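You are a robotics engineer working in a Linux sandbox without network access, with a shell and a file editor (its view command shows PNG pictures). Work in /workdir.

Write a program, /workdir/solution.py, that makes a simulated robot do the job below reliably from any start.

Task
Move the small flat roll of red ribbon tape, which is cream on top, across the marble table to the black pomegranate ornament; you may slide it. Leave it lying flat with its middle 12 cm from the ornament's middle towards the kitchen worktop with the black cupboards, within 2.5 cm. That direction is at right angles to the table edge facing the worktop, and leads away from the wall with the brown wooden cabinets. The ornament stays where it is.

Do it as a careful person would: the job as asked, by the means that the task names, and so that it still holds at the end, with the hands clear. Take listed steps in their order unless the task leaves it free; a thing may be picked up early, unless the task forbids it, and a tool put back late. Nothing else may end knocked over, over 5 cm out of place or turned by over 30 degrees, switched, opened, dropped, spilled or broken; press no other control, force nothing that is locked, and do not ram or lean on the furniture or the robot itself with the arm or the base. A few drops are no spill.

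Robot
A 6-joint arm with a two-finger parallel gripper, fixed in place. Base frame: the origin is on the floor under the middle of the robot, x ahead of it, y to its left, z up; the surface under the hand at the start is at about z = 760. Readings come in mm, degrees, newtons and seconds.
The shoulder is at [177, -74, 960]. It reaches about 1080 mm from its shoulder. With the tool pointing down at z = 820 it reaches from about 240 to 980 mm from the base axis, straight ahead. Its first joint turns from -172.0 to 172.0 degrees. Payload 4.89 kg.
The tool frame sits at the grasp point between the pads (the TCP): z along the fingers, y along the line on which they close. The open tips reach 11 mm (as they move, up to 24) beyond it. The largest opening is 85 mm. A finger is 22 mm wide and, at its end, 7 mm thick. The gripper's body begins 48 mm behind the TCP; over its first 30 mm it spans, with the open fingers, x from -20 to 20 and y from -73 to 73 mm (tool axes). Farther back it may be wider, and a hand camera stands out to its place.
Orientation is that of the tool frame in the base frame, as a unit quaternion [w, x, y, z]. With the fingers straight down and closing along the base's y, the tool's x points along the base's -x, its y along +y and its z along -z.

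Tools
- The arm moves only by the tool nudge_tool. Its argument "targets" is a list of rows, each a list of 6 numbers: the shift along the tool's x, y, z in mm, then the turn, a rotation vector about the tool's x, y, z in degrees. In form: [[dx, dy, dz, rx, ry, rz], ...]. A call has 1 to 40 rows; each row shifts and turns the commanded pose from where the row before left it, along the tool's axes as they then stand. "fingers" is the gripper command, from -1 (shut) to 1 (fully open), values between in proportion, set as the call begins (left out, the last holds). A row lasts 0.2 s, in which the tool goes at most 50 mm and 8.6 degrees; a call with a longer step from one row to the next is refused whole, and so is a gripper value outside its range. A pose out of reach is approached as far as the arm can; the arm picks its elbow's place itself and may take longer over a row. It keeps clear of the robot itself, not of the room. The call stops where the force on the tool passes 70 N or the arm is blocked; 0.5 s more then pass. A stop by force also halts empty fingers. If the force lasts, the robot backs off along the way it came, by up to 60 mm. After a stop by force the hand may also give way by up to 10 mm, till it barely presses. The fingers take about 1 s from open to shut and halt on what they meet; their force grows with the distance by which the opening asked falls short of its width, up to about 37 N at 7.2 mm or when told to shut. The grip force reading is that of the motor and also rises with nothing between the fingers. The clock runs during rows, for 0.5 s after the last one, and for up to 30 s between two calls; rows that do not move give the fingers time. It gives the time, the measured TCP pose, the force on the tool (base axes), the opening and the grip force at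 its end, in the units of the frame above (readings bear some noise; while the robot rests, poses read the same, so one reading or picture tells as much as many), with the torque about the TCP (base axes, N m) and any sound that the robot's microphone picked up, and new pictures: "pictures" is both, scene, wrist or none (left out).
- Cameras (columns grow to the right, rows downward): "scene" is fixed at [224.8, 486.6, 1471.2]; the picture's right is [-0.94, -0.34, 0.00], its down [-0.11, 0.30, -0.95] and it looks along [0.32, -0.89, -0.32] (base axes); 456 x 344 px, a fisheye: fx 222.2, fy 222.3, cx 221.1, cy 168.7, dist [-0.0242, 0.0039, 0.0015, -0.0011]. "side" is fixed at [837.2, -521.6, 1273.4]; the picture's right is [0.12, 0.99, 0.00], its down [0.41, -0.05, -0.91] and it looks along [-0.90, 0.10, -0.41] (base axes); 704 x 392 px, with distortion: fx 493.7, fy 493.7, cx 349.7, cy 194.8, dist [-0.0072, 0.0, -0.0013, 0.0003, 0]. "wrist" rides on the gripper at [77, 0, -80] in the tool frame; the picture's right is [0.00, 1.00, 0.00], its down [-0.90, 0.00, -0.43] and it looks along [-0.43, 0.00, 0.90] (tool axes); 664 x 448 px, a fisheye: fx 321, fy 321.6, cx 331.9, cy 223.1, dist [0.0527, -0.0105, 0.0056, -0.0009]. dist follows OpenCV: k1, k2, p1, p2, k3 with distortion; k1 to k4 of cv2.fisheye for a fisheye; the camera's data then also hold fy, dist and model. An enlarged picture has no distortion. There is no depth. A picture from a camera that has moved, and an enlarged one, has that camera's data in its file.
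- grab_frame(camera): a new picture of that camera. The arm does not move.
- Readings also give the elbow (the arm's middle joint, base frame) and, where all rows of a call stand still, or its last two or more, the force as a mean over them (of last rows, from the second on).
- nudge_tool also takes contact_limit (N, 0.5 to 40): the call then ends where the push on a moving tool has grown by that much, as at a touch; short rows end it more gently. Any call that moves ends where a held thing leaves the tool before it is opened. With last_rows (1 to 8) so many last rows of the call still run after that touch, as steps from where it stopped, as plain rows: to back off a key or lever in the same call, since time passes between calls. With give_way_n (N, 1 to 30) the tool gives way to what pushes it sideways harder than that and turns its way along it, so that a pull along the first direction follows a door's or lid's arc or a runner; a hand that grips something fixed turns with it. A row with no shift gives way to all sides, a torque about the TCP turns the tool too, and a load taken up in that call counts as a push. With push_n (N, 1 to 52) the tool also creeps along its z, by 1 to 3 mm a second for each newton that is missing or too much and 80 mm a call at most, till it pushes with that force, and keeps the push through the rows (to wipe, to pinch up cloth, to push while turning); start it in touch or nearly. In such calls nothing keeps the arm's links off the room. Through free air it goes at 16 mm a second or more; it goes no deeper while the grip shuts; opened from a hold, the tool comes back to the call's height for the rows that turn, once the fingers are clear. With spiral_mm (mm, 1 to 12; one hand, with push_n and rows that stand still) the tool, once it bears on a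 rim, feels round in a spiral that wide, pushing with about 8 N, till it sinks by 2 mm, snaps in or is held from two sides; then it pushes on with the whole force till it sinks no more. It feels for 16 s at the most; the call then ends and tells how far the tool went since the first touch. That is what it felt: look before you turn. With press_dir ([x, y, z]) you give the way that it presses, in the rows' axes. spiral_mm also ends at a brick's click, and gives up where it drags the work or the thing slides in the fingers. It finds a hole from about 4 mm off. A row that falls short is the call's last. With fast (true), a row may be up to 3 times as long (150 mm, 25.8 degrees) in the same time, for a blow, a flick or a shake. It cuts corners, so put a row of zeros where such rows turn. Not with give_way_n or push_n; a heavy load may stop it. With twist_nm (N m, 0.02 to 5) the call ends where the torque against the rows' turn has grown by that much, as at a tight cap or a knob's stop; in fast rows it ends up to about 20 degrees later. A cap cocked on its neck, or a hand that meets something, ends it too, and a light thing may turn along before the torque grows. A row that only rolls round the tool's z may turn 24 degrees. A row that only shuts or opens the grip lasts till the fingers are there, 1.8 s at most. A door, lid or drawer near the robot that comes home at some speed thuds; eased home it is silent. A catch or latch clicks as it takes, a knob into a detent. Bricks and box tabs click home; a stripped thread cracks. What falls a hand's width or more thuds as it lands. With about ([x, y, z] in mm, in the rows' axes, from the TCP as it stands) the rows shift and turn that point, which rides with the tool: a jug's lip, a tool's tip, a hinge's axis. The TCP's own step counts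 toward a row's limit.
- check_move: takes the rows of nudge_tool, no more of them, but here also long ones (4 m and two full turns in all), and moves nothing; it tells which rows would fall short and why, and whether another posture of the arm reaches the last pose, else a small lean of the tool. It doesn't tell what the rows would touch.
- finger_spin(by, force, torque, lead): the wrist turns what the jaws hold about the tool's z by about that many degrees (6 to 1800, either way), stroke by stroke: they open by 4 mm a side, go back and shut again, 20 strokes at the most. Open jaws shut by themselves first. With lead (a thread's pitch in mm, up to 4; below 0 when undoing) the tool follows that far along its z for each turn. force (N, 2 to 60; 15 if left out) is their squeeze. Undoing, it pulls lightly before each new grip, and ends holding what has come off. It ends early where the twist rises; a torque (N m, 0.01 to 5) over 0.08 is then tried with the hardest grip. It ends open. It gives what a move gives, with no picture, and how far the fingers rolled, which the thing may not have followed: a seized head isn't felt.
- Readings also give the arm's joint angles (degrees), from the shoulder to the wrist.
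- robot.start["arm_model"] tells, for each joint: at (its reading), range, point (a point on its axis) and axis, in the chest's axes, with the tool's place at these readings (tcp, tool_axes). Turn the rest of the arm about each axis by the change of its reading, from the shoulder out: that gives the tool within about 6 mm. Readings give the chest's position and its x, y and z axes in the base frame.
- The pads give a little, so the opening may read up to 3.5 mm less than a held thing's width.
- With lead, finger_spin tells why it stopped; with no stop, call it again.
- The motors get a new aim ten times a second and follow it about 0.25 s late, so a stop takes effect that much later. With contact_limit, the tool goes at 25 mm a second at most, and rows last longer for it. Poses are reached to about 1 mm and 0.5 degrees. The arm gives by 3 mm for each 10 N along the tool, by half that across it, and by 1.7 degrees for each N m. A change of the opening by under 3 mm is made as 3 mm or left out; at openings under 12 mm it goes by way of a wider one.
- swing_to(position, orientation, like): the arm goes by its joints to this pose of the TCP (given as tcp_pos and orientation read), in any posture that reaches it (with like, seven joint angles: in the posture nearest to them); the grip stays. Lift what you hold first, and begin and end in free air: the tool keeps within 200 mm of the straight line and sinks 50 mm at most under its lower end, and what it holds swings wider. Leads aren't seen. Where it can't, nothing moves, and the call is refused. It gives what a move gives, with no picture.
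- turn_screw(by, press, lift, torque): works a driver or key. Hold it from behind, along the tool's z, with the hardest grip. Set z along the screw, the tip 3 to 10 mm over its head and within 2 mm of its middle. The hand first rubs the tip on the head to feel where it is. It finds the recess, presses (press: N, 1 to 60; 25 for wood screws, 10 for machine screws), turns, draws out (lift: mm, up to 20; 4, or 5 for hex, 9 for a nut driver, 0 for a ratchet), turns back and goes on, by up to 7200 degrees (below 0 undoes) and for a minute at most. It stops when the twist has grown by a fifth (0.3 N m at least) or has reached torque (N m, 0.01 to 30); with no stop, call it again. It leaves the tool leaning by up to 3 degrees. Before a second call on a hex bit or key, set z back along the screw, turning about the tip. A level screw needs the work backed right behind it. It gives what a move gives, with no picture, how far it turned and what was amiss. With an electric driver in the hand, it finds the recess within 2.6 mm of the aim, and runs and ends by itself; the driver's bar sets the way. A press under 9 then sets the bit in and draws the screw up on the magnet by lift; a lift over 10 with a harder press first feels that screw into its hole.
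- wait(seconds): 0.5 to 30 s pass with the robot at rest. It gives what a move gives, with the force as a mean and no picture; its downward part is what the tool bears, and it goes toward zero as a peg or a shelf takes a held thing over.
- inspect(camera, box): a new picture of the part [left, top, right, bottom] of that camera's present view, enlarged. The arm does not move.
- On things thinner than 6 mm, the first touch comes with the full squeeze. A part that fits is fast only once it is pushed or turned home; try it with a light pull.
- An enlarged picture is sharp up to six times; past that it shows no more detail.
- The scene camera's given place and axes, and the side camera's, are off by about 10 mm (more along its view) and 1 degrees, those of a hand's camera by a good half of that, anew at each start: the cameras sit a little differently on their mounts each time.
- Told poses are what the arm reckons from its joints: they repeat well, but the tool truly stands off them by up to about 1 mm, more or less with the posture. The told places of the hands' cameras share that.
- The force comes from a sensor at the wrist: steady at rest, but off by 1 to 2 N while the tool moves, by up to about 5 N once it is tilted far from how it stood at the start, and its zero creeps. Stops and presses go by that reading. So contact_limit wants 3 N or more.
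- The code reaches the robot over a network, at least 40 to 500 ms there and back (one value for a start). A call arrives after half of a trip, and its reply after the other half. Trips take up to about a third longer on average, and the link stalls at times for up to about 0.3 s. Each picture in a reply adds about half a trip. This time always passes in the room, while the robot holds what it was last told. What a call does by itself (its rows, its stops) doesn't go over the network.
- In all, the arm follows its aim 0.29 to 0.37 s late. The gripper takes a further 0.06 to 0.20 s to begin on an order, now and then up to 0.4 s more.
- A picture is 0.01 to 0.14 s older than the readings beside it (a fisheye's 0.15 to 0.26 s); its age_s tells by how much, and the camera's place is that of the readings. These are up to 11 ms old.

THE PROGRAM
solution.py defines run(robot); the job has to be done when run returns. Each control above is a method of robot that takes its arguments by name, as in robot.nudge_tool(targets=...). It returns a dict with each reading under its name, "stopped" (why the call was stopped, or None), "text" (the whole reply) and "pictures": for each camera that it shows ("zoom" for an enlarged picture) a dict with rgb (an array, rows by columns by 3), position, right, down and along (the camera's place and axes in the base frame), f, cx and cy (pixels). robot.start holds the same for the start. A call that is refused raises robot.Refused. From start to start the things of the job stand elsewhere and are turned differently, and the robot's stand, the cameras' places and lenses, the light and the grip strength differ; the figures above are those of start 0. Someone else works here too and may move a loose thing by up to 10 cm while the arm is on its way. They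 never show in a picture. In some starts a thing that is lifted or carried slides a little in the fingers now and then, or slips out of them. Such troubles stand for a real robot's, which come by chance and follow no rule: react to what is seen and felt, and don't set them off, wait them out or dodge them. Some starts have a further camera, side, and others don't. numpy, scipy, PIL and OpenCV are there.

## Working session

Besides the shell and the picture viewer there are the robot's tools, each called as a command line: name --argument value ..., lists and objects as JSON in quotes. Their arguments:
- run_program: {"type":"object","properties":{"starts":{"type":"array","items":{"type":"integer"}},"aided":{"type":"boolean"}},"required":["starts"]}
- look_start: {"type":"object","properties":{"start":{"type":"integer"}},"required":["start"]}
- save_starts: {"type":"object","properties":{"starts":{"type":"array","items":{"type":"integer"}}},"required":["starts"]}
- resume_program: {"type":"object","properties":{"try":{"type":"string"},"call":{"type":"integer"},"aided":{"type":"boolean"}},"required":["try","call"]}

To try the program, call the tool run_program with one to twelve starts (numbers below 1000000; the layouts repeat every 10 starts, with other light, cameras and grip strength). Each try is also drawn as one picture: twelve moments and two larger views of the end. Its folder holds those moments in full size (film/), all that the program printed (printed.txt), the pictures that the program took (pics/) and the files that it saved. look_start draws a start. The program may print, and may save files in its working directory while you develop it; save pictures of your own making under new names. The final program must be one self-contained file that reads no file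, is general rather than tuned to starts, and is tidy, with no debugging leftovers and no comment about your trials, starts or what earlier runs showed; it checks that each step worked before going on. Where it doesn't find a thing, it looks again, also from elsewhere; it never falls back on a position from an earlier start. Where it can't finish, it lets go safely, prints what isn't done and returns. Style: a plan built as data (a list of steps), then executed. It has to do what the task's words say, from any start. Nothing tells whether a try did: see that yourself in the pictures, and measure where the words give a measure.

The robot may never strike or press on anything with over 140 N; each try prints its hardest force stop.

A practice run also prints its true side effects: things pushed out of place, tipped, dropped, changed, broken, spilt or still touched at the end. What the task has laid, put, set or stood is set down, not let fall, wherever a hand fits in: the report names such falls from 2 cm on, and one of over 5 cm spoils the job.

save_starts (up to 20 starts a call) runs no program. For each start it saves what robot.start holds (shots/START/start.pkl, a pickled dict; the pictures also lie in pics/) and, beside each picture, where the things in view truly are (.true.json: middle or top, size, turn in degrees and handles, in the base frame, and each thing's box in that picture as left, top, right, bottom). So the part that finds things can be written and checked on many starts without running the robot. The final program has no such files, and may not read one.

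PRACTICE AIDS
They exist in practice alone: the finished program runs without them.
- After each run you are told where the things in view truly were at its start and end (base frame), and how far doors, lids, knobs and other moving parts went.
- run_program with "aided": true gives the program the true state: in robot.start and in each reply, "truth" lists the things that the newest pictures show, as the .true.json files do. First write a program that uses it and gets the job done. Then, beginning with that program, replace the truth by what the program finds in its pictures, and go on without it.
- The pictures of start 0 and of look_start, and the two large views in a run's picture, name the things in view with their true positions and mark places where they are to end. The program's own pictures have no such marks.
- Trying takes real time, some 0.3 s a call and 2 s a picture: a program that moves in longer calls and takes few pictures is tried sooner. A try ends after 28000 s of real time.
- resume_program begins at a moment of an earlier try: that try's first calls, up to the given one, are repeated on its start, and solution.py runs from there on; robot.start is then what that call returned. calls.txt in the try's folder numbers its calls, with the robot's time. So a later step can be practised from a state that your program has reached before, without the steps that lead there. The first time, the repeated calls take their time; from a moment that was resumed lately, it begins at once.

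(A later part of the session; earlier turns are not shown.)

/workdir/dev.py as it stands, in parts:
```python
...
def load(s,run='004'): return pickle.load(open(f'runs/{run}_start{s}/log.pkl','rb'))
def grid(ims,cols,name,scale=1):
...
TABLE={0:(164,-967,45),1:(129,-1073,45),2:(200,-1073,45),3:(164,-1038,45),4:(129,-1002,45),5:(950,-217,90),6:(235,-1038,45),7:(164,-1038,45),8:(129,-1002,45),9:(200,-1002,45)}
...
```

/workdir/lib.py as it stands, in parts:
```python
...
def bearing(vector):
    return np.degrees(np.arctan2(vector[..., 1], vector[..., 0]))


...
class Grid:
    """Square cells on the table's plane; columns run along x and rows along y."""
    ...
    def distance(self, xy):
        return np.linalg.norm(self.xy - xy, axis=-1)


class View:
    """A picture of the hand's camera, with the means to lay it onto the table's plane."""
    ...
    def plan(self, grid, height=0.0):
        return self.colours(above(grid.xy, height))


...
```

```bash
cd /workdir && cat parts/c_arm.py && cat parts/d_job.py && cat parts/z_log.py
```

```text
class Setback(Exception):
    """A step did not work."""


def tool_axes(heading, lean):
    """The tool's axes (as columns): camera looking along a heading, fingers leaning that way from straight down."""
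    angles = np.stack(np.broadcast_arrays(heading, np.negative(lean)), -1)
    axes = Rotation.from_euler("ZY", angles.reshape(-1, 2), degrees=True).as_matrix() * [-1, 1, -1]
    return axes.reshape(angles.shape[:-1] + (3, 3))


class Arm:
    """Moves the tool through poses, each [x, y, z, heading, lean]."""

    def __init__(self, robot):
        self.robot, self.reading = robot, robot.start
        model = robot.start["arm_model"]
        point, axis, tcp = (np.array(model[name]) for name in ("point", "axis", "tcp"))
        *centre, self.shoulder_z = robot.start["chest position"] + point[0]
        self.centre = np.array(centre)
        self.upper_arm = np.linalg.norm(np.cross(point[3] - point[1], axis[1]))
        self.forearm = np.linalg.norm(np.cross(point[4] - point[3], axis[1]))
        self.offset = (point[5] - point[0]) @ axis[1]
        self.link, self.hand = np.abs(axis[5:] @ (tcp - point[5]))

    def pose(self):
        tcp, axes = tool_frame(self.reading)
        return np.r_[tcp, bearing(axes[:, 1]) - 90, np.degrees(np.arctan2(-axes[2, 0], -axes[2, 2]))]

    def to_polar(self, pose):
        """A pose as [radius, azimuth, z, heading from straight out, lean] about the first joint."""
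        out = pose[:2] - self.centre
        return np.array([np.linalg.norm(out), bearing(out), pose[2], wrap(pose[3] - bearing(out) + 15) - 15, pose[4]])

    def from_polar(self, polar):
        radius, azimuth, z, turn, lean = polar
        return np.r_[self.centre + radius * unit(azimuth), z, azimuth + turn, lean]

    def reaches(self, tcp, axes):
        """Whether the arm takes these tool frames with room to spare in its joints and beside its mast."""
        wrist = tcp - self.hand * axes[..., 2] - [*self.centre, self.shoulder_z]
        radius = np.maximum(np.hypot(wrist[..., 0], wrist[..., 1]), self.offset)
        out = unit(bearing(wrist) - np.degrees(np.arcsin(self.offset / radius)))
        left = np.stack([-out[..., 1], out[..., 0], np.zeros_like(radius)], -1)
        link = np.cross(axes[..., 2], left)
        link /= np.linalg.norm(link, axis=-1, keepdims=True)
        joint = wrist - self.link * link
        ahead = np.sum(joint[..., :2] * out, -1)
        stretch = np.hypot(ahead, joint[..., 2]) + 1e-9
        bend = (self.upper_arm ** 2 + stretch ** 2 - self.forearm ** 2) / (2 * self.upper_arm * stretch)
        elbow = self.upper_arm * np.cos(np.arctan2(joint[..., 2], ahead) + np.arccos(np.clip(bend, -1, 1)))
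        mast = MAST - self.centre
        to_mast = np.hypot(np.maximum(elbow - out @ mast, 0), left[..., :2] @ mast)
        roll_free = np.sum(link * -axes[..., 0], -1) > np.cos(np.radians(150))
        return (stretch < self.upper_arm + self.forearm - 13) & (ahead > 170) & (to_mast > MAST_ROOM) & roll_free

    def rows(self, poses, step):
        """Rows of nudge_tool that lead straight from pose to pose."""
        (tcp, axes), last, rows = tool_frame(self.reading), self.pose(), []
        for pose in poses:
            change = pose - last
            change[3] = wrap(change[3])
            count = int(max(np.linalg.norm(change[:3]) / step, np.hypot(*change[3:]) / 7.5)) + 1
            for between in np.linspace(last, last + change, count + 1)[1:]:
                new_axes = tool_axes(*between[3:])
                turn = Rotation.from_matrix(axes.T @ new_axes).as_rotvec(degrees=True)
                rows.append(np.r_[axes.T @ (between[:3] - tcp), turn].tolist())
                tcp, axes = between[:3], new_axes
            last = pose
        return rows

    def can_follow(self, poses):
        """Asks the robot whether it can pass through these poses."""
        (tcp, axes), rows = tool_frame(self.reading), []
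        for pose in poses[::-(len(poses) // MOST_ROWS + 1)][::-1]:
            new_axes = tool_axes(*pose[3:])
            turn = Rotation.from_matrix(axes.T @ new_axes).as_rotvec(degrees=True)
            rows.append(np.r_[axes.T @ (pose[:3] - tcp), turn].tolist())
            tcp, axes = pose[:3], new_axes
        return "fall short" not in self.robot.check_move(targets=rows)["text"]

    def follow(self, poses, step=45.0, **options):
        """Moves through the poses; tells whether the tool arrived without being stopped."""
        rows = self.rows(poses, step) + [STILL]
        for first in range(0, len(rows), MOST_ROWS):
            self.reading = self.robot.nudge_tool(targets=rows[first:first + MOST_ROWS], **options)
            if self.reading["stopped"] or "out of reach" in self.reading["text"]:
                break
        miss = self.pose() - poses[-1]
        return not self.reading["stopped"] and np.linalg.norm(miss[:3]) < 5 and np.abs(wrap(miss[3:])).max() < 3

    def travel(self, pose):
        """Goes through free air on an arc about the first joint, swinging early or late if the mast is in the way."""
        start, end = self.to_polar(self.pose()), self.to_polar(pose)
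        swing = (end - start) * [0, 1, 0, 0, 0]
        for via in ((start + end) / 2, start + swing, end - swing):
            polars = [start]
            for corner in (via, end):
                change = np.abs(corner - polars[-1])
                count = int(max(change[1] / 10, change[3] / 45, change[0] / 130)) + 1
                polars.extend(np.linspace(polars[-1], corner, count + 1)[1:])
            route = [self.from_polar(polar) for polar in polars[1:]]
            if self.can_follow(route):
                if self.follow(route):
                    return
                break
        raise Setback(f"the arm did not get to {np.round(pose[:3])}")

    def set_gap(self, gap):
        if abs(self.reading["finger_gap"] - gap) > 2:
            self.reading = self.robot.nudge_tool(targets=[STILL] * 3, fingers=2 * gap / WIDEST_GAP - 1)


def grip_pose(xy, heading, lean, lift=0.0):
    """The pose that has the ends of the pads beside a roll at xy, with the tips just off the table."""
    cos, sin = unit(lean)
    pad = above(xy, TIP_ROOM + 7 * cos + 11 * sin + lift)
    return np.r_[pad - (tip_reach(2 * ROLL_RADIUS) - 7) * tool_axes(heading, lean)[:, 2], heading, lean]


def crowding(room, tcp, axes, gap):
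    """A cost for how near the hand's parts come to things; room gives the distance to those in plan view."""
    parts = [((0, 0, 14), ROLL_RADIUS, 60), ((77, 0, -80), 35, 15), ((0, 0, -200), 55, 1)]
    for side in (-1, 1):
        parts += [((0, side * (gap / 2 + 5), 10), 14, 60), ((0, side * (gap / 2 + 20), -35), 20, 10)]
    cost = 0.0
    for place, radius, weight in parts:
        clearance = room((tcp + axes @ place)[..., :2]) - radius
        cost = cost + weight * np.maximum(1 - clearance / 35, 0) ** 2
    return cost


def cheapest_path(effort, entry, leave, step):
    """The cheapest path through cells [heading, row, column], with costs for entering and leaving."""
    index = np.arange(effort.size).reshape(effort.shape)
    links = [(index, np.roll(index, 1, 0), 0.7), (index[:, 1:], index[:, :-1], 1.0),
             (index[:, :, 1:], index[:, :, :-1], 1.0), (index[:, 1:, 1:], index[:, :-1, :-1], 1.41),
             (index[:, 1:, :-1], index[:, :-1, 1:], 1.41)]
    source = effort.size
    first = np.concatenate([a.ravel() for a, _, _ in links] + [index.ravel()])
    second = np.concatenate([b.ravel() for _, b, _ in links] + [np.full(source, source)])
    weight = np.concatenate([((effort.flat[a] + effort.flat[b]) * length * step / 2).ravel()
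                             for a, b, length in links] + [entry.ravel() + 1])
    keep = np.isfinite(weight)
    graph = sparse.csr_matrix((weight[keep], (first[keep], second[keep])), (source + 1, source + 1))
    costs, before = sparse.csgraph.dijkstra(graph, False, source, return_predecessors=True)
    costs = costs[:source] + leave.ravel()
    nodes = [np.argmin(costs)]
    while 0 <= before[nodes[-1]] < source:
        nodes.append(before[nodes[-1]])
    return costs.min(), np.unravel_index(nodes[::-1], effort.shape)


def plan_carry(arm, room, inland, start, goal):
    """A way low over the table that keeps the hand off other things: rows of [x, y, heading], and the lean."""
    step, headings = 12.0, np.arange(0, 360, 15.0)
    low = goal - step * np.ceil((goal - np.minimum(start, goal) + 200) / step)
    grid = Grid(low, np.maximum(start, goal) + 200, step)
    at_start, from_goal = grid.distance(start) == grid.distance(start).min(), grid.distance(goal)
    near_edge = 5 * np.clip(1 - inland(grid.xy) / 70, 0, 2)
    best = (np.inf, None, None)
    for lean in LEANS:
        if best[0] < 20 * lean + np.linalg.norm(goal - start):
            break
        axes = tool_axes(headings, lean)[:, None, None]
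        offsets = np.array([grip_pose(np.zeros(2), heading, lean)[:3] for heading in headings])
        tcp = offsets[:, None, None] + above(grid.xy, -TABLE_Z)
        barred = np.where(arm.reaches(tcp, axes), 0, np.inf)
        askew = np.abs(wrap(headings[:, None, None] - bearing(grid.xy - arm.centre))) / 90
        awkward = barred + 0.1 * lean * askew ** 2
        ends = 100 * (crowding(room, tcp, axes, OPEN_GAP) + awkward + 0.3 * askew)
        cost, cells = cheapest_path(1 + crowding(room, tcp, axes, 2 * ROLL_RADIUS) + awkward + near_edge,
                                    np.where(at_start, ends, np.inf),
                                    np.where(from_goal < 18, ends + 100 * from_goal, np.inf), step)
        if cost + 20 * lean < best[0]:
            best = (cost + 20 * lean, cells, lean)
    _, cells, lean = best
    if cells is None:
        raise Setback("the roll or its goal is out of reach")
    path = np.c_[grid.xy[cells[1:]], np.unwrap(headings[cells[0]], period=360)]
    path = np.r_[[[*start, path[0, 2]]], path[min(1, len(path) - 1):]]
    padded = np.pad(path, ((8, 8), (0, 0)), "reflect", reflect_type="odd")
    path = ndimage.gaussian_filter1d(padded, 1.5, axis=0)[8:-8]
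    return np.r_[path[:-1:2], path[-1:]], lean


class Job:
    """What is known so far, and the steps of the plan."""

    def __init__(self, robot):
        self.robot, self.arm = robot, Arm(robot)
        self.mount = np.zeros(6)
        self.views = [View(robot.start["pictures"]["wrist"], robot.start, self.mount)]
        self.azimuth = self.arm.to_polar(self.arm.pose())[1]
        self.grid = self.top = self.marble = self.clutter = None
        self.edge = self.direction = self.path = self.lean = None
        self.places = {}
        self.surveys = 0

    def look(self):
        return View(self.robot.grab_frame(camera="wrist")["pictures"]["wrist"], self.arm.reading, self.mount)

    def look_from(self, polar):
        self.arm.travel(self.arm.from_polar(polar))
        self.views.append(self.look())
        return self.views[-1]

    def enlarge(self, view, xy, span):
        """An enlarged picture of what lies within span of xy in the present view, if that is in it."""
        size, point = np.array(view.rgb.shape[1::-1]), above(xy, 30)
        middle = view.pixels(point)
        if np.any(middle < 0) or np.any(middle > size):
            return None
        half = np.clip(span * view.picture["f"] / np.linalg.norm(point - view.eye), size[0] / 12, size[1] / 3)
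        middle = np.clip(middle, half, size - half)
        reply = self.robot.inspect(camera="wrist", box=[int(v) for v in np.r_[middle - half, middle + half]])
        return View(reply["pictures"]["zoom"], self.arm.reading, self.mount)

    def vantage(self, xy, tried):
        """A pose high and near the robot that sees xy at a slant, away from the places already tried."""
        options = []
        for radius, azimuth, height in itertools.product((420, 500, 580, 660), range(-90, 91, 6), (280, 380)):
            tcp = above(self.arm.centre + radius * unit(azimuth), height)
            slant = (np.linalg.norm(xy - tcp[:2]) + 77) / (height + 80)
            pose = np.r_[tcp, bearing(xy - tcp[:2]), np.clip(np.degrees(np.arctan(slant)) - 15, 0, 35)]
            if self.arm.reaches(tcp, tool_axes(*pose[3:])):
                cost = abs(slant - 0.75) + np.linalg.norm(tcp - self.arm.pose()[:3]) / 1500
                cost += abs(self.arm.to_polar(pose)[3]) / 400
                options.append((cost + sum(np.linalg.norm(tcp[:2] - old[:2]) < 150 for old in tried), pose))
        return min(options, key=lambda option: option[0])[1]

    def spot(self, name, view, xy, span):
        """The thing's place if this view, enlarged, shows it within span of xy."""
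        score = SCORES[name]
        area = Grid(xy - span, xy + span, 3.0).xy.reshape(-1, 2)
        for rough_score, rough in candidates(score, [view], area, 2):
            close = self.enlarge(view, rough, 80) if rough_score > LIKELY else None
            if close:
                sure_score, place = candidates(score, [close], Grid(rough - 12, rough + 13, 2.0).xy.reshape(-1, 2), 1)[0]
                print("   spot", name, round(rough_score, 2), rough.round(), round(sure_score, 2), place.round(1))
                if sure_score > SURE:
                    return place
        return None

    def find(self, name):
        """Looks for a thing where it was last seen, then at the likeliest places on the whole table."""
        def leads():
            if name in self.places:
                yield from [self.places[name]] * 3
            area = (ndimage.distance_transform_edt(~self.top) * self.grid.step < 150)
            area &= self.grid.distance(self.arm.centre) < 1200
            for views in (self.views, self.views[-3:]):
                yield from [xy for _, xy in candidates(SCORES[name], views, self.grid.xy[::2, ::2][area[::2, ::2]], 3)]

        tried = []
        for xy in leads():
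            tried.append(self.vantage(xy, tried[-2:]))
            place = self.spot(name, self.look_from(self.arm.to_polar(tried[-1])), xy, 130)
            if place is not None:
                self.places[name] = place
                return
        self.places.pop(name, None)
        raise Setback(f"the {name} is not to be seen")

    def goal(self):
        return self.places["ornament"] + GOAL_DISTANCE * unit(self.direction)

    def calibrate(self):
        middle = self.arm.centre + 700 * unit(self.azimuth)
        self.grid = Grid(middle - 850, middle + 850, 2.5)
        mount, marble = calibrate(self.views[-12:], self.grid)
        if len(marble) < 20:
            self.azimuth -= 50 * np.sign(self.azimuth)
            raise Setback("too little of the marble is in sight")
        self.mount, self.azimuth = mount, bearing(marble.mean(0) - self.arm.centre)
        for view in self.views:
            view.set_mount(mount)

    def map_table(self):
        agreement, colours, seen = map_table(self.views[-12:], self.grid)
        self.top = table_top(agreement, self.grid)
        if self.top.sum() * self.grid.step ** 2 < 400 ** 2:
            raise Setback("the table's top is not clear to see")
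        edges = table_edges(colours, seen, self.top, self.grid)
        print("   edge", edges.round(1).tolist(), round(self.azimuth))
        if edges[:, 2].max() < LONG_EDGE:
            raise Setback("the table's edges are not clear to see")
        for outward, offset, _ in edges[edges[:, 2] >= LONG_EDGE]:
            self.top &= self.grid.xy @ unit(outward) < offset
        self.edge = edges[0, 0]
        self.marble = np.median(colours[self.top], 0)
        hidden = ndimage.binary_opening(blur(agreement, 3) < 0.55, iterations=5)
        self.clutter = self.top & (coloured(colours, self.marble) | hidden)

    def survey(self):
        """Pictures of the table from several places, first about the hand and then about the table's middle."""
        height = TABLE_Z + 420 - 50 * (self.surveys % 3)
        self.surveys += 1
        self.arm.set_gap(WIDEST_GAP)
        azimuth = np.clip(self.azimuth, -65, 65)
        for radius, turn in ((450, 50), (600, 0), (450, -50)):
            self.look_from([radius, azimuth, height, turn, 15])
        self.calibrate()
        middle = self.arm.centre + 1000 * unit(self.azimuth)
        azimuth = np.clip(self.azimuth, -65, 65)
        for radius, swing, lean in ((680, -20, 5), (680, 20, 5), (450, 0, 15)):
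            heading = bearing(middle - self.arm.centre - radius * unit(azimuth + swing))
            self.look_from([radius, azimuth + swing, height - 40, wrap(heading - azimuth - swing), lean])
        self.calibrate()
        self.map_table()

    def find_direction(self):
        """Looks out over each edge of the table: black cupboards lie ahead, brown cabinets behind."""
        azimuth = np.clip(self.azimuth, -58, 58)
        headings, shares = self.edge + np.arange(0, 360, 90), np.zeros((4, 2))
        turns = wrap(headings - azimuth + 15) - 15
        for k in np.argsort(turns):
            view = self.look_from([500, azimuth, TABLE_Z + 420, np.clip(turns[k], -170, 145), 30])
            shares[k] = furniture(view, headings[k], self.marble)
        evidence = shares[:, 0] + np.roll(shares[:, 1], 2)
        print("   room", evidence.round(2))
        if np.diff(np.sort(evidence))[-1] < 0.25:
            raise Setback("the black cupboards are not clear to see")
        self.calibrate()
        self.map_table()
        self.direction = self.edge + 90 * np.round((headings[np.argmax(evidence)] - self.edge) / 90)

    def find_ornament(self):
        self.find("ornament")

    def find_roll(self):
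        self.find("roll")

    def plan_way(self):
        rgb, seen = self.views[-1].plan(self.grid, 15)
        things = self.clutter | (coloured(rgb, self.marble) & seen & self.top)
        things &= self.grid.distance(self.places["roll"]) > ROLL_RADIUS + 8
        things |= self.grid.distance(self.places["ornament"]) < ORNAMENT_RADIUS + 3
        room, inland = (self.grid.depth_in(mask) for mask in (~things, self.top))
        self.path, self.lean = plan_carry(self.arm, room, inland, self.places["roll"], self.goal())
        print("   path", self.lean, self.path[0].round(), self.path[-1].round(), len(self.path))

    def overhead(self, pose):
        """The pose clear above a low one, a little nearer to the robot so that it stays in reach."""
        polar = self.arm.to_polar(pose)
        return self.arm.from_polar([polar[0] - 30 * (polar[0] > 700), polar[1], TABLE_Z + CLEAR_HEIGHT, *polar[3:]])

    def aim_at_roll(self):
        """Checks from close by that the roll still lies under the hand, and corrects the aim."""
        xy = self.places["roll"]
        score, place = candidates(roll_score, [self.look()], Grid(xy - 14, xy + 15, 2.0).xy.reshape(-1, 2), 1)[0]
        print("   aim", round(score, 2), place.round(1))
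        if score < LIKELY or np.linalg.norm(place - xy) > 8:
            raise Setback("the roll is no longer where it was seen")
        self.places["roll"] = self.path[0, :2] = place

    def reach_roll(self):
        self.arm.travel(self.overhead(grip_pose(self.path[0, :2], self.path[0, 2], self.lean)))
        self.aim_at_roll()
        if not self.arm.can_follow([grip_pose(row[:2], row[2], self.lean) for row in self.path]):
            raise Setback("the arm cannot follow the planned way")
        self.arm.set_gap(OPEN_GAP)
        if not self.arm.follow([grip_pose(self.path[0, :2], self.path[0, 2], self.lean, lift) for lift in (80, 25)], 25):
            raise Setback("the hand did not get down to the roll")
        self.aim_at_roll()
        poses = [grip_pose(self.path[0, :2], self.path[0, 2], self.lean, lift) for lift in (20, 0)]
        if not self.arm.follow(poses, 10, contact_limit=8):
            raise Setback("the fingers met something beside the roll")

    def holds_roll(self):
        print("   hold", self.arm.reading["tcp_pos"], self.arm.reading["finger_gap"], self.arm.reading["gripper_force"], self.arm.reading["ft_force"], self.arm.reading["stopped"])
        return GRIP_GAP + 1.5 < self.arm.reading["finger_gap"] < 2 * ROLL_RADIUS + 4

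    def grip_roll(self):
        self.arm.set_gap(GRIP_GAP)
        if not self.holds_roll():
            raise Setback("the roll is not between the fingers")

    def carry_roll(self):
        arrived = self.arm.follow([grip_pose(row[:2], row[2], self.lean, CARRY_LIFT) for row in self.path], 30)
        self.places["roll"] = self.arm.pose()[:2]
        if not self.holds_roll():
            raise Setback("the roll slipped out of the fingers")
        if not arrived:
            raise Setback(f"the hand stopped short ({self.arm.reading['stopped']})")

    def let_go(self):
        """If the hand is at the table: sets down what it holds, opens, and rises clear."""
        pose = self.arm.pose()
        if pose[2] < TABLE_Z + CLEAR_HEIGHT - 30:
            pose[2] = grip_pose(pose[:2], *pose[3:])[2]
            if self.holds_roll():
                self.arm.follow([pose - [0, 0, 1, 0, 0]], 3, contact_limit=4)
                print("   down", self.arm.reading["tcp_pos"], self.arm.reading["ft_force"], self.arm.reading["stopped"])
            self.arm.set_gap(OPEN_GAP)
            pose[2] = max(self.arm.pose()[2], pose[2] + 80)
            self.arm.follow([pose, self.overhead(pose)], 30)
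        if self.arm.pose()[2] < TABLE_Z + CLEAR_HEIGHT - 30:
            raise Setback("the hand did not come clear of the table")
        self.arm.set_gap(WIDEST_GAP)

    def check_result(self):
        self.find("roll")
        place = self.spot("ornament", self.views[-1], self.places["ornament"], 130)
        if place is None:
            self.find("ornament")
        else:
            self.places["ornament"] = place
        error = np.linalg.norm(self.places["roll"] - self.goal())
        print(f"The roll lies flat, {error:.0f} mm from its goal.")
        if error > min(np.linalg.norm(self.path[-1, :2] - self.goal()) + 10, 20):
            raise Setback("the roll is too far from its goal")


def run(robot):
    job = Job(robot)
    # Each step: what it does, its action, and the action to go back to when it does not work.
    plan = [
        ("survey the table", job.survey, job.survey),
        ("find the way to the worktop", job.find_direction, job.survey),
        ("find the ornament", job.find_ornament, job.survey),
        ("find the roll", job.find_roll, job.survey),
        ("plan the way across the table", job.plan_way, job.find_ornament),
        ("reach for the roll", job.reach_roll, job.find_ornament),
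        ("grip the roll", job.grip_roll, job.find_ornament),
        ("move the roll to its goal", job.carry_roll, job.find_ornament),
        ("set the roll down and let go", job.let_go, job.let_go),
        ("check where the roll lies", job.check_result, job.find_ornament),
    ]
    actions = [action for _, action, _ in plan]
    step, setbacks = 0, 0
    while step < len(plan):
        name, action, fallback = plan[step]
        try:
            job.let_go() if action in (job.find_ornament, job.check_result) else None
            action()
            step += 1
        except (Setback, robot.Refused) as trouble:
            print(f"Could not {name}: {trouble}.")
            setbacks += 1
            if setbacks > MOST_SETBACKS:
                job.let_go()
                print("Not done: " + "; ".join(name for name, _, _ in plan[step:]) + ".")
                return
            step = actions.index(fallback)
    print("Done.")


_run = run
def run(robot):
    import pickle, traceback
    log = [("start", {}, robot.start)]
    class Spy:
        start, Refused = robot.start, robot.Refused
        def __getattr__(self, name):
            def call(**kw):
                r = getattr(robot, name)(**kw); log.append((name, kw, r)); return r
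            return call
    import io, contextlib
    out = io.StringIO()
    try:
        with contextlib.redirect_stdout(out):
            _run(Spy())
    finally:
        open("debug.txt", "w").write(out.getvalue())
        print(" ".join(l for l in out.getvalue().splitlines() if not l.startswith("   ")))
        pickle.dump(log, open("log.pkl", "wb"))
```

```bash
cd /workdir && cat dev.py rep.py moves.py t4.py t5.py; ls runs; ls runs/007*/ | head -40
```

```text
import pickle,glob,numpy as np,cv2
from PIL import Image
def load(s,run='004'): return pickle.load(open(f'runs/{run}_start{s}/log.pkl','rb'))
def grid(ims,cols,name,scale=1):
    ims=[np.dstack([i]*3) if i.ndim==2 else i for i in ims]
    ims=[np.clip(i,0,255).astype(np.uint8) for i in ims]
    h=max(i.shape[0] for i in ims);w=max(i.shape[1] for i in ims)
    rows=(len(ims)+cols-1)//cols
    o=np.zeros((rows*h,cols*w,3),np.uint8)
    for k,i in enumerate(ims): o[k//cols*h:k//cols*h+i.shape[0],k%cols*w:k%cols*w+i.shape[1]]=i
    if scale!=1:o=cv2.resize(o,None,fx=scale,fy=scale,interpolation=cv2.INTER_AREA if scale<1 else cv2.INTER_CUBIC)
    Image.fromarray(o).save('pics/'+name)
TABLE={0:(164,-967,45),1:(129,-1073,45),2:(200,-1073,45),3:(164,-1038,45),4:(129,-1002,45),5:(950,-217,90),6:(235,-1038,45),7:(164,-1038,45),8:(129,-1002,45),9:(200,-1002,45)}
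REEL={0:(291,-395),1:(322,-397),2:(375,-595),3:(329,-632),4:(288,-700),5:(615,297),6:(204,-844),7:(342,-777),8:(330,-501),9:(282,-325)}
S=[0,1,2,3,4,5,6,7,8,9,11,14]
def views_of(folder, mount=None):
    import lib
    L=pickle.load(open(folder+'/log.pkl','rb')); out=[]; last=None
    if len(L[0])==2: L=[(k,{},r) for k,r in L]
    for name,kw,r in L:
        if 'tcp_pos' in r: last=r
        for c in ('wrist','zoom'):
            if c in r['pictures']:
                v=lib.View(r['pictures'][c],last,np.zeros(6) if mount is None else mount); v.kind=c; v.truth=r.get('truth'); out.append(v)
    return out
def calibrated(folder):
    import lib,io,contextlib,os
    s=int(folder.split('start')[1]); c=np.array(TABLE[s%10][:2])*0.7; g=lib.Grid(c-850,c+850,2.5)
    if os.path.exists('cache_'+folder.split('/')[1]+'.npy'): m=np.load('cache_'+folder.split('/')[1]+'.npy')
    else:
        with contextlib.redirect_stdout(io.StringIO()): m,_=lib.calibrate([v for v in views_of(folder) if v.kind=='wrist'][:11],g)
        np.save('cache_'+folder.split('/')[1]+'.npy',m)
    return views_of(folder,m),g,s
ORN={0:(98,-776),1:(52,-850),2:(-16,-1058),3:(-32,-894),4:(-22,-987),5:(900,-547),6:(83,-861),7:(14,-864),8:(82,-750),9:(210,-960)}
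import sys,glob,pickle,numpy as np
from dev import *
ORN={0:(98,-776),1:(52,-850),2:(-16,-1058),5:(900,-547),6:(83,-861),8:(82,-750),9:(210,-960)}
for f in sorted(glob.glob(f'runs/{sys.argv[1]}_start*'),key=lambda f:int(f.split('start')[1])):
    s=int(f.split('start')[1]); L=pickle.load(open(f+'/log.pkl','rb')); D=open(f+'/debug.txt').read().splitlines()
    sp=[l.split() for l in D if l.startswith('   spot')]
    import re
    sc={n:[re.findall(r'(\d\.\d+) \[',l) for l in D if l.startswith('   spot '+n)] for n in ('roll','ornament')}
    ed=[eval(l[8:l.rindex(']')+1]) for l in D if l.startswith('   edge')]
    print(s,'edge',[(e[0][0],[int(x[2]) for x in e]) for e in ed],'roll',' '.join('/'.join(x) for x in sc['roll']),'orn',' '.join('/'.join(x) for x in sc['ornament']),'aim',[l.split()[1] for l in D if l.startswith('   aim')],'lean',[l.split()[1] for l in D if l.startswith('   path')])
import sys,glob,pickle,numpy as np
for f in sorted(glob.glob(f'runs/{sys.argv[1]}_start*'),key=lambda f:int(f.split('start')[1])):
    L=pickle.load(open(f+'/log.pkl','rb')); last={}; tcp=None; held=False
    for i,(n,kw,r) in enumerate(L):
        if 'tcp_pos' in r:
            tcp=r['tcp_pos']; tm=r['time']; held|=r['finger_gap']<50
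        for t in r.get('truth') or []:
            if 'centre' in t and t['name'] in('ribbon reel','pomegranate ornament'):
                c=np.array(t['centre'])
                if t['name'] in last and np.linalg.norm(c-last[t['name']])>4 and not (held and t['name']=='ribbon reel'): print(f,i,tm,t['name'],last[t['name']],c,'tcp',tcp)
                last[t['name']]=c
from dev import *
from lib import *
import sys
from multiprocessing import Pool
def one(f):
    cv2.setNumThreads(1)
    V,g,s=calibrated(f); W=[v for v in V if v.kind=='wrist']; Z=[v for v in V if v.kind=='zoom']
    ag,col,seen=map_table(W[:11],g); top=table_top(ag,g); m=np.median(col[top],0)
    for v in V: v.cast=m/m.mean()
    area=(ndimage.distance_transform_edt(~top)*g.step<150)&(g.distance([60,0])<1200); xy=g.xy[::2,::2][area[::2,::2]]
    o=f[5:]+' '
    for name,T in (('roll',REEL),('ornament',ORN)):
        C=candidates(SCORES[name],W[:11],xy,3)
        tr=[c for c in C if np.linalg.norm(c[1]-T[s%10])<15]; fa=[c for c in C if np.linalg.norm(c[1]-T[s%10])>=15]
        o+=f"| {name} {tr[0][0] if tr else 0:.2f}/{fa[0][0]:.2f} "
        tz,fz,er=[],[0],[]
        for z in Z:
            p=z.picture; d=z.axes@[(332-p['cx'])/p['f'],(332-p['cy'])/p['f'],1]; c=(z.eye+d*(790-z.eye[2])/d[2])[:2]
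            truth=np.array(T[s%10],float)
            for t in z.truth or []:
                if t['name']=='ribbon reel' and name=='roll': truth=np.array(t['centre'][:2])
            for sc,pl in candidates(SCORES[name],[z],Grid(c-130,c+130,3.).xy.reshape(-1,2),2):
                if np.linalg.norm(pl-truth)<25:
                    if np.linalg.norm(c-truth)<20: tz.append(sc); er.append((pl-truth)@unit(bearing(truth-z.eye[:2])))
                else: fz.append(sc)
        if Z: o+=f"zoom {min(tz,default=0):.2f}/{max(fz):.2f} err {np.mean(er) if er else 0:.1f} "
    return o
if __name__=='__main__':
    F=[f for a in sys.argv[1:] for f in sorted(glob.glob(f'runs/{a}_start*'))]
    with Pool(2) as P:
        for o in P.imap(one,F): print(o)
from dev import *
from lib import *
import sys
R=[];T=[]
for f in [f for a in sys.argv[1:] for f in sorted(glob.glob(f'runs/{a}_start*'))]:
    V,g,s=calibrated(f); W=[v for v in V if v.kind=='wrist']; Z=[v for v in V if v.kind=='zoom']
    c=np.array(TABLE[s%10][:2])+unit(TABLE[s%10][2])*300+unit(TABLE[s%10][2]+90)*300; gg=Grid(c-130,c+130,4.)
    m=np.median(np.concatenate([a[b] for a,b in [w.plan(gg) for w in W[:11]]]),0)
    for z in Z:
        z.cast=m/m.mean()
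        p=z.picture; d=z.axes@[(332-p['cx'])/p['f'],(332-p['cy'])/p['f'],1]; c=(z.eye+d*(790-z.eye[2])/d[2])[:2]
        for sc,pl in candidates(ornament_score,[z],Grid(c-130,c+130,3.).xy.reshape(-1,2),2):
            px=z.pixels(above(pl,33)); h=int(60*p['f']/np.linalg.norm(above(pl,33)-z.eye))
            im=cv2.resize(cv2.getRectSubPix(z.rgb,(2*h,2*h),tuple(map(float,px))),(200,200))*1.3
            cu=ornament_score(z,pl[None])[:,0]
            cv2.putText(im,f'{s} '+' '.join(f'{x:.2f}' for x in cu),(3,14),0,0.5,(255,255,0),1)
            (T if np.linalg.norm(pl-ORN[s%10])<25 else R).append((sc,im,np.linalg.norm(c-ORN[s%10])))
R.sort(key=lambda a:-a[0]); T=[t for t in T if t[2]<20]; T.sort(key=lambda a:a[0])
print(np.round([r[0] for r in R[:16]],2),np.round([r[0] for r in T[:8]],2))
grid([r[1] for r in R[:16]+T[:8]],8,'a.png')
002_start5
003_start0
003_start5
004_start0
004_start1
004_start11
004_start14
004_start2
004_start3
004_start4
004_start5
004_start6
004_start7
004_start8
004_start9
005_start0
005_start2
005_start7
006_start2
007_start0
007_start1
007_start12
007_start14
007_start19
007_start3
007_start4
007_start5
007_start6
007_start7
007_start8
007_start9
runs/007_start0/:
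calls.txt
debug.txt
film
film.png
log.pkl
pics
printed.txt
solution.py

runs/007_start1/:
calls.txt
debug.txt
film
film.png
log.pkl
pics
printed.txt
solution.py

runs/007_start12/:
calls.txt
debug.txt
film
film.png
log.pkl
pics
printed.txt
solution.py

runs/007_start14/:
calls.txt
debug.txt
film
film.png
log.pkl
pics
printed.txt
solution.py
```

View /workdir/runs/007_start8/film.png

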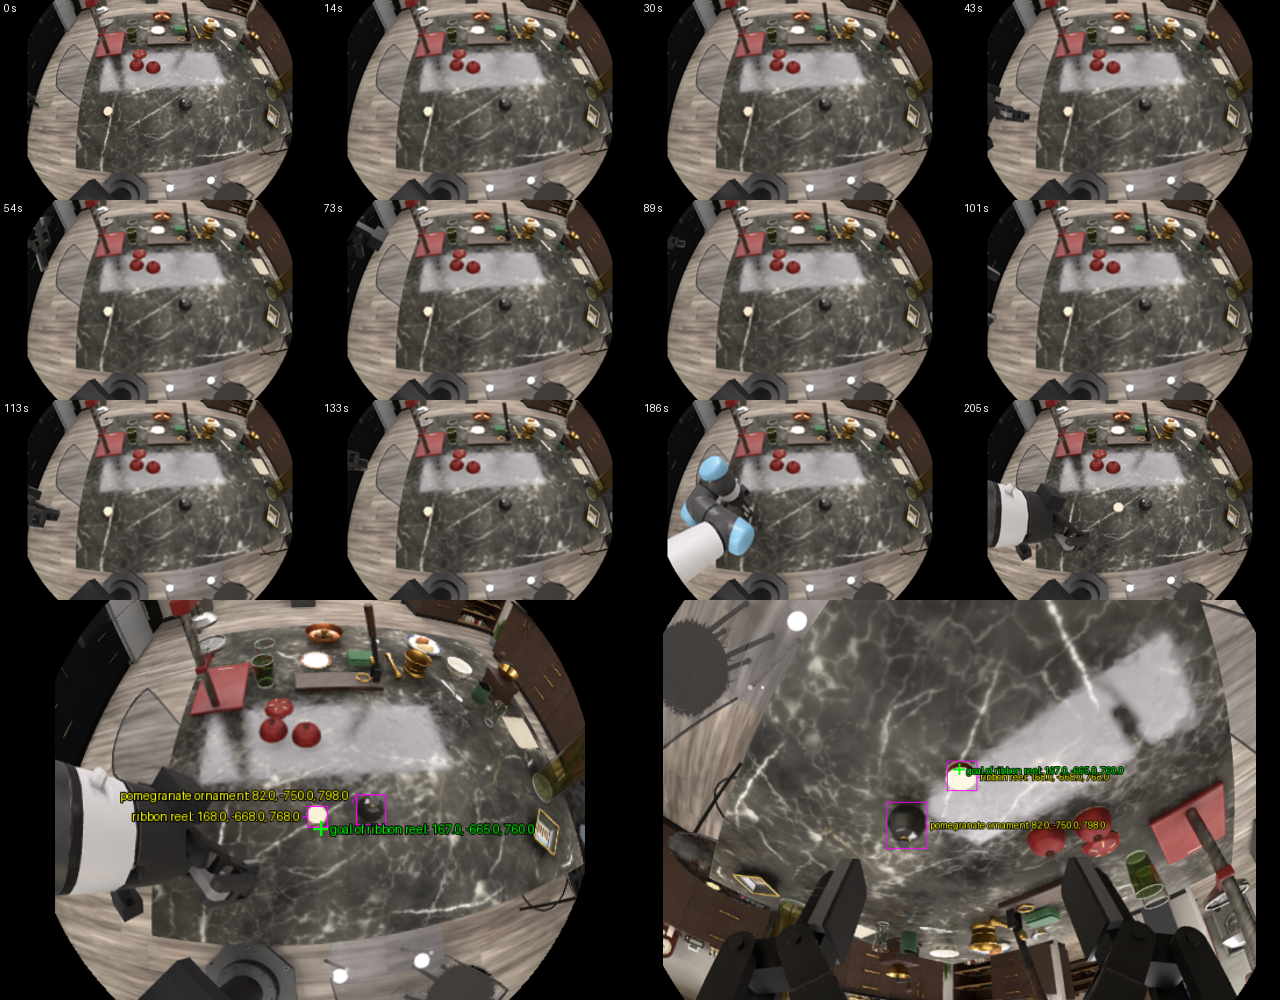

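```bash
cd /workdir && ls shots | tr '\n' ' '; python - <<'E'
import pickle,glob,numpy as np
for s in range(20):
    try: d=pickle.load(open(f'shots/{s}/start.pkl','rb'))
    except Exception as e: continue
    p=np.array(d['tcp_pos']); print(s,p,d['orientation'],list(d['pictures']),np.round(np.degrees(np.arctan2(p[1],p[0]-60))),d['chest position'])
E
cat runs/007_start8/debug.txt; nproc
```

```text
0 1 10 11 12 13 14 15 16 17 18 19 2 3 4 5 6 7 8 9 0 [-246.6 -735.5 1141.9] [0.001, 0.0, 1.0, 0.0] ['scene', 'wrist', 'side'] -113.0 [0.1, -0.0, 959.9]
1 [ 285.2 -412.1 1026.5] [0.0, 0.0, 1.0, 0.0] ['scene', 'wrist', 'side'] -61.0 [-0.1, 0.1, 960.1]
2 [ 439.  -372.6 1033.6] [0.0, 0.0, 1.0, 0.001] ['scene', 'wrist', 'side'] -45.0 [0.1, -0.1, 960.0]
3 [-394.  -669.3 1142.2] [0.0, -0.001, 1.0, -0.003] ['scene', 'wrist', 'side'] -124.0 [0.2, 0.1, 959.8]
4 [ -48.1 -558.2 1029.3] [0.0, 0.0, 1.0, 0.0] ['scene', 'wrist', 'side'] -101.0 [-0.1, -0.1, 960.0]
5 [ 617.2 -190.1  970.1] [0.0, 0.0, 1.0, 0.0] ['scene', 'wrist', 'side'] -19.0 [-0.1, -0.1, 959.8]
6 [ 233.9 -366.5 1030.9] [0.0, 0.0, 1.0, 0.0] ['scene', 'wrist', 'side'] -65.0 [-0.1, -0.0, 960.0]
7 [ 120.4 -508.7 1052.5] [0.0, 0.0, 1.0, 0.0] ['scene', 'wrist', 'side'] -83.0 [0.1, -0.1, 960.0]
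8 [ 482.2 -232.9  976.8] [0.0, 0.0, 1.0, 0.0] ['scene', 'wrist', 'side'] -29.0 [-0.1, 0.0, 959.9]
9 [ -77.6 -772.3 1047.9] [0.0, 0.0, 1.0, 0.0] ['scene', 'wrist', 'side'] -100.0 [-0.1, -0.0, 959.9]
10 [ 375.3 -452.2 1017.8] [0.0, 0.0, 1.0, 0.0] ['scene', 'wrist', 'side'] -55.0 [-0.1, -0.1, 960.0]
11 [  65.7 -592.1 1027.5] [0.0, 0.001, 1.0, 0.0] ['scene', 'wrist', 'side'] -89.0 [0.2, -0.1, 959.9]
12 [ 165.2 -561.8  998.8] [-0.001, 0.0, 1.0, 0.0] ['scene', 'wrist', 'side'] -79.0 [-0.0, 0.1, 959.9]
13 [-370.2 -681.4 1141.8] [0.0, 0.001, 1.0, 0.0] ['scene', 'wrist', 'side'] -122.0 [-0.1, 0.1, 960.2]
14 [ 324.5 -419.7  967.2] [-0.001, 0.001, 1.0, 0.001] ['scene', 'wrist', 'side'] -58.0 [-0.0, -0.1, 960.0]
15 [ 627.3  152.  1060.1] [0.0, 0.0, 1.0, 0.0] ['scene', 'wrist', 'side'] 15.0 [0.1, 0.1, 959.9]
16 [-102.  -769.2  987.5] [0.0, 0.001, 1.0, 0.0] ['scene', 'wrist', 'side'] -102.0 [0.1, -0.2, 960.1]
17 [ 308.8 -355.7  959.7] [0.0, 0.001, 1.0, 0.0] ['scene', 'wrist', 'side'] -55.0 [0.0, 0.0, 959.9]
18 [  17.6 -631.   979.7] [0.0, 0.001, 1.0, 0.0] ['scene', 'wrist', 'side'] -94.0 [0.0, 0.4, 960.0]
19 [-231.  -740.7  932.1] [0.0, 0.0, 1.0, 0.0] ['scene', 'wrist', 'side'] -111.0 [0.2, -0.0, 959.9]
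   calib 19 9 [ 1.3  1.3  0.6 -0.2  0.1  0.4]
Could not survey the table: too little of the marble is in sight.
   calib 14 5 [16.5 -1.7  9.8  0.3 -1.4  0. ]
Could not survey the table: too little of the marble is in sight.
   calib 157 65 [-1.4 -2.4 -4.8 -0.7  0.4  0.2]
   calib 473 269 [ 4.2 -0.5 -0.7 -0.3 -0.1  0. ]
   edge [[45.0, 62.6, 642.5], [135.0, -999.2, 165.0], [225.0, -55.5, 485.0], [315.0, 1032.8, 92.5]] -64
   room [1.33 0.06 0.01 0.15]
   calib 383 298 [ 4.2 -1.3 -0.7 -0.4 -0.2  0.1]
   edge [[45.0, 64.1, 605.0], [135.0, -312.5, 437.5], [225.0, -55.2, 625.0], [315.0, 307.2, 190.0]] -73
   spot ornament 0.63 [ 350. -425.] 0.54 [ 350.1 -428.5]
   spot ornament 0.36 [ 636. -699.] 0.26 [ 634. -701.]
   spot ornament 0.36 [ 618. -605.] 0.22 [ 620.7 -609.3]
   spot ornament 0.41 [ 831. -870.] 0.35 [ 830.4 -866.4]
   spot ornament 0.42 [ 555. -817.] 0.41 [ 559.2 -818. ]
   spot ornament 0.38 [ 610. -701.] 0.35 [ 610.8 -702.1]
   spot ornament 0.37 [ 716. -955.] 0.39 [ 716.3 -956.2]
   spot ornament 0.37 [ 615. -725.] 0.25 [ 612.5 -722.5]
   spot ornament 0.33 [ 552. -715.] 0.28 [ 559.4 -717.4]
Could not find the ornament: the ornament is not to be seen.
   calib 1744 1044 [ 3.2 -1.4 -1.2 -0.3 -0.1  0.2]
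   calib 1868 1259 [ 4.1 -0.4 -0.9 -0.3 -0.1  0. ]
   edge [[45.0, 57.1, 337.5], [135.0, -311.7, 560.0], [225.0, -0.6, 110.0], [315.0, 1503.2, 235.0]] -75
   room [1.34 0.07 0.01 0.16]
   calib 1863 1287 [ 3.7 -0.4 -0.9 -0.3 -0.1  0. ]
   edge [[45.0, 54.8, 1262.5], [135.0, -313.0, 602.5], [225.0, -21.2, 272.5], [315.0, 1502.7, 205.0]] -74
   spot ornament 0.8 [  82. -751.] 0.95 [  82.9 -753.4]
   spot roll 0.83 [ 331. -500.] 0.86 [ 331.9 -500.1]
   path 0 [ 332. -500.  270.] [ 168. -669.  270.] 8
   aim 0.48 [ 331.5 -499.8]
   aim 0.78 [ 331.  -500.7]
   hold [331.1, -500.9, 784.8] 42.8 19.2 [0.1, 0.3, 0.8] None
   hold [168.4, -668.8, 790.4] 42.8 20.0 [0.4, 0.5, -0.5] None
   hold [168.4, -668.8, 790.4] 42.8 20.0 [0.4, 0.5, -0.5] None
   down [168.5, -668.4, 784.9] [0.2, 0.0, 0.2] stopped in row 4: the force on the tool changed by as much as was asked; the commanded pose now lies on the row's line, as far along as the tool got
   spot roll 0.86 [ 169. -667.] 0.89 [ 169.7 -668.5]
   spot ornament 0.86 [  82. -752.] 0.91 [  83.1 -753.1]
The roll lies flat, 2 mm from its goal.
Done.
2
```

```bash
cd /workdir && python - <<'E'
import pickle,glob,numpy as np
from dev import *
import lib
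ims=[]
for s in range(20):
    d=pickle.load(open(f'shots/{s}/start.pkl','rb'))
    o=[]
    for c in ('scene','side'):
        p=d['pictures'][c]; e=np.array(p['position']); a=np.array(p['along']); x=e+a*(760-e[2])/a[2]
        o.append((e.round(),x[:2].round(),round(float(lib.bearing(x[:2]-[60,0])))))
    print(s,round(float(lib.bearing(np.array(TABLE[s%10][:2])-[60,0]))),round(float(lib.bearing(np.array(d['tcp_pos'][:2])-[60,0]))),o)
    v=lib.View(d['pictures']['wrist'],d,np.zeros(6)); g=lib.Grid([-1040,-1100],[1160,1100],8.)
    rgb,seen=v.plan(g); im=rgb*seen[...,None]; im[(g.distance([60,0])>1000)|(g.distance([60,0])<350)]*=0.4
    ims.append(im[::-1])
grid(ims,5,'a.png')
E
```

```text
0 -84 -113 [(array([ 225.,  487., 1471.]), array([  949., -1510.]), -60), (array([ 837., -522., 1273.]), array([-283., -391.]), -131)]
1 -86 -61 [(array([ 409.,  641., 1308.]), array([1048.,  -21.]), -1), (array([ 911., -478., 1119.]), array([-244., -450.]), -124)]
2 -83 -45 [(array([  61., -506., 1308.]), array([ 843., -909.]), -49), (array([  856., -1114.,  1127.]), array([-180., -379.]), -122)]
3 -84 -124 [(array([ 230.,  489., 1472.]), array([ 1712., -1208.]), -36), (array([  403., -1377.,  1221.]), array([-206., -208.]), -142)]
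4 -86 -101 [(array([  61., -503., 1466.]), array([ 817., -698.]), -43), (array([-515., -961., 1101.]), array([ 704., -438.]), -34)]
5 -14 -19 [(array([  50., -639., 1306.]), array([ 27., -67.]), -116), (array([ 322.,  785., 1061.]), array([ 700., -370.]), -30)]
6 -80 -65 [(array([ 407.,  492., 1300.]), array([794.,  71.]), 6), (array([ 847., -919., 1134.]), array([-178., -465.]), -117)]
7 -84 -83 [(array([  60., -510., 1471.]), array([ 1613., -1991.]), -52), (array([  304., -1327.,  1091.]), array([ 149., -262.]), -71)]
8 -86 -29 [(array([  54., -505., 1302.]), array([ 231., -712.]), -76), (array([-415., -211., 1142.]), array([ 888., -681.]), -39)]
9 -82 -100 [(array([ 216., -501., 1302.]), array([  68., -527.]), -89), (array([ 925., -246., 1270.]), array([ -38., -720.]), -98)]
10 -84 -55 [(array([  49., -498., 1301.]), array([  21., -433.]), -95), (array([-537., -345., 1027.]), array([1532., -567.]), -21)]
11 -86 -89 [(array([  54., -634., 1463.]), array([266., 214.]), 46), (array([ 885., -692., 1088.]), array([-357., -339.]), -141)]
12 -83 -79 [(array([ 230., -495., 1305.]), array([ 716., -243.]), -20), (array([-596., -682., 1067.]), array([1164., -737.]), -34)]
13 -84 -122 [(array([ 217., -495., 1462.]), array([  39., -228.]), -95), (array([-833., -746., 1080.]), array([3083., -262.]), -5)]
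14 -86 -58 [(array([ 217., -649., 1301.]), array([  96., -599.]), -87), (array([-519., -524., 1115.]), array([ 904., -856.]), -45)]
15 -14 15 [(array([ 393., -635., 1306.]), array([ 24., 193.]), 101), (array([1075., -794., 1227.]), array([524., -34.]), -4)]
16 -80 -102 [(array([ 401., -648., 1455.]), array([ 459., -563.]), -55), (array([  311., -1382.,  1076.]), array([-113., -378.]), -115)]
17 -84 -55 [(array([ 406.,  645., 1463.]), array([711., 351.]), 28), (array([-394., -463., 1160.]), array([ 737., -710.]), -46)]
18 -86 -94 [(array([ 392., -654., 1464.]), array([ -87., -910.]), -99), (array([  412., -1134.,  1090.]), array([-59.,   6.]), 177)]
19 -82 -111 [(array([  59., -654., 1305.]), array([ 499., -827.]), -62), (array([ 996., -295., 1076.]), array([-362., -793.]), -118)]
```

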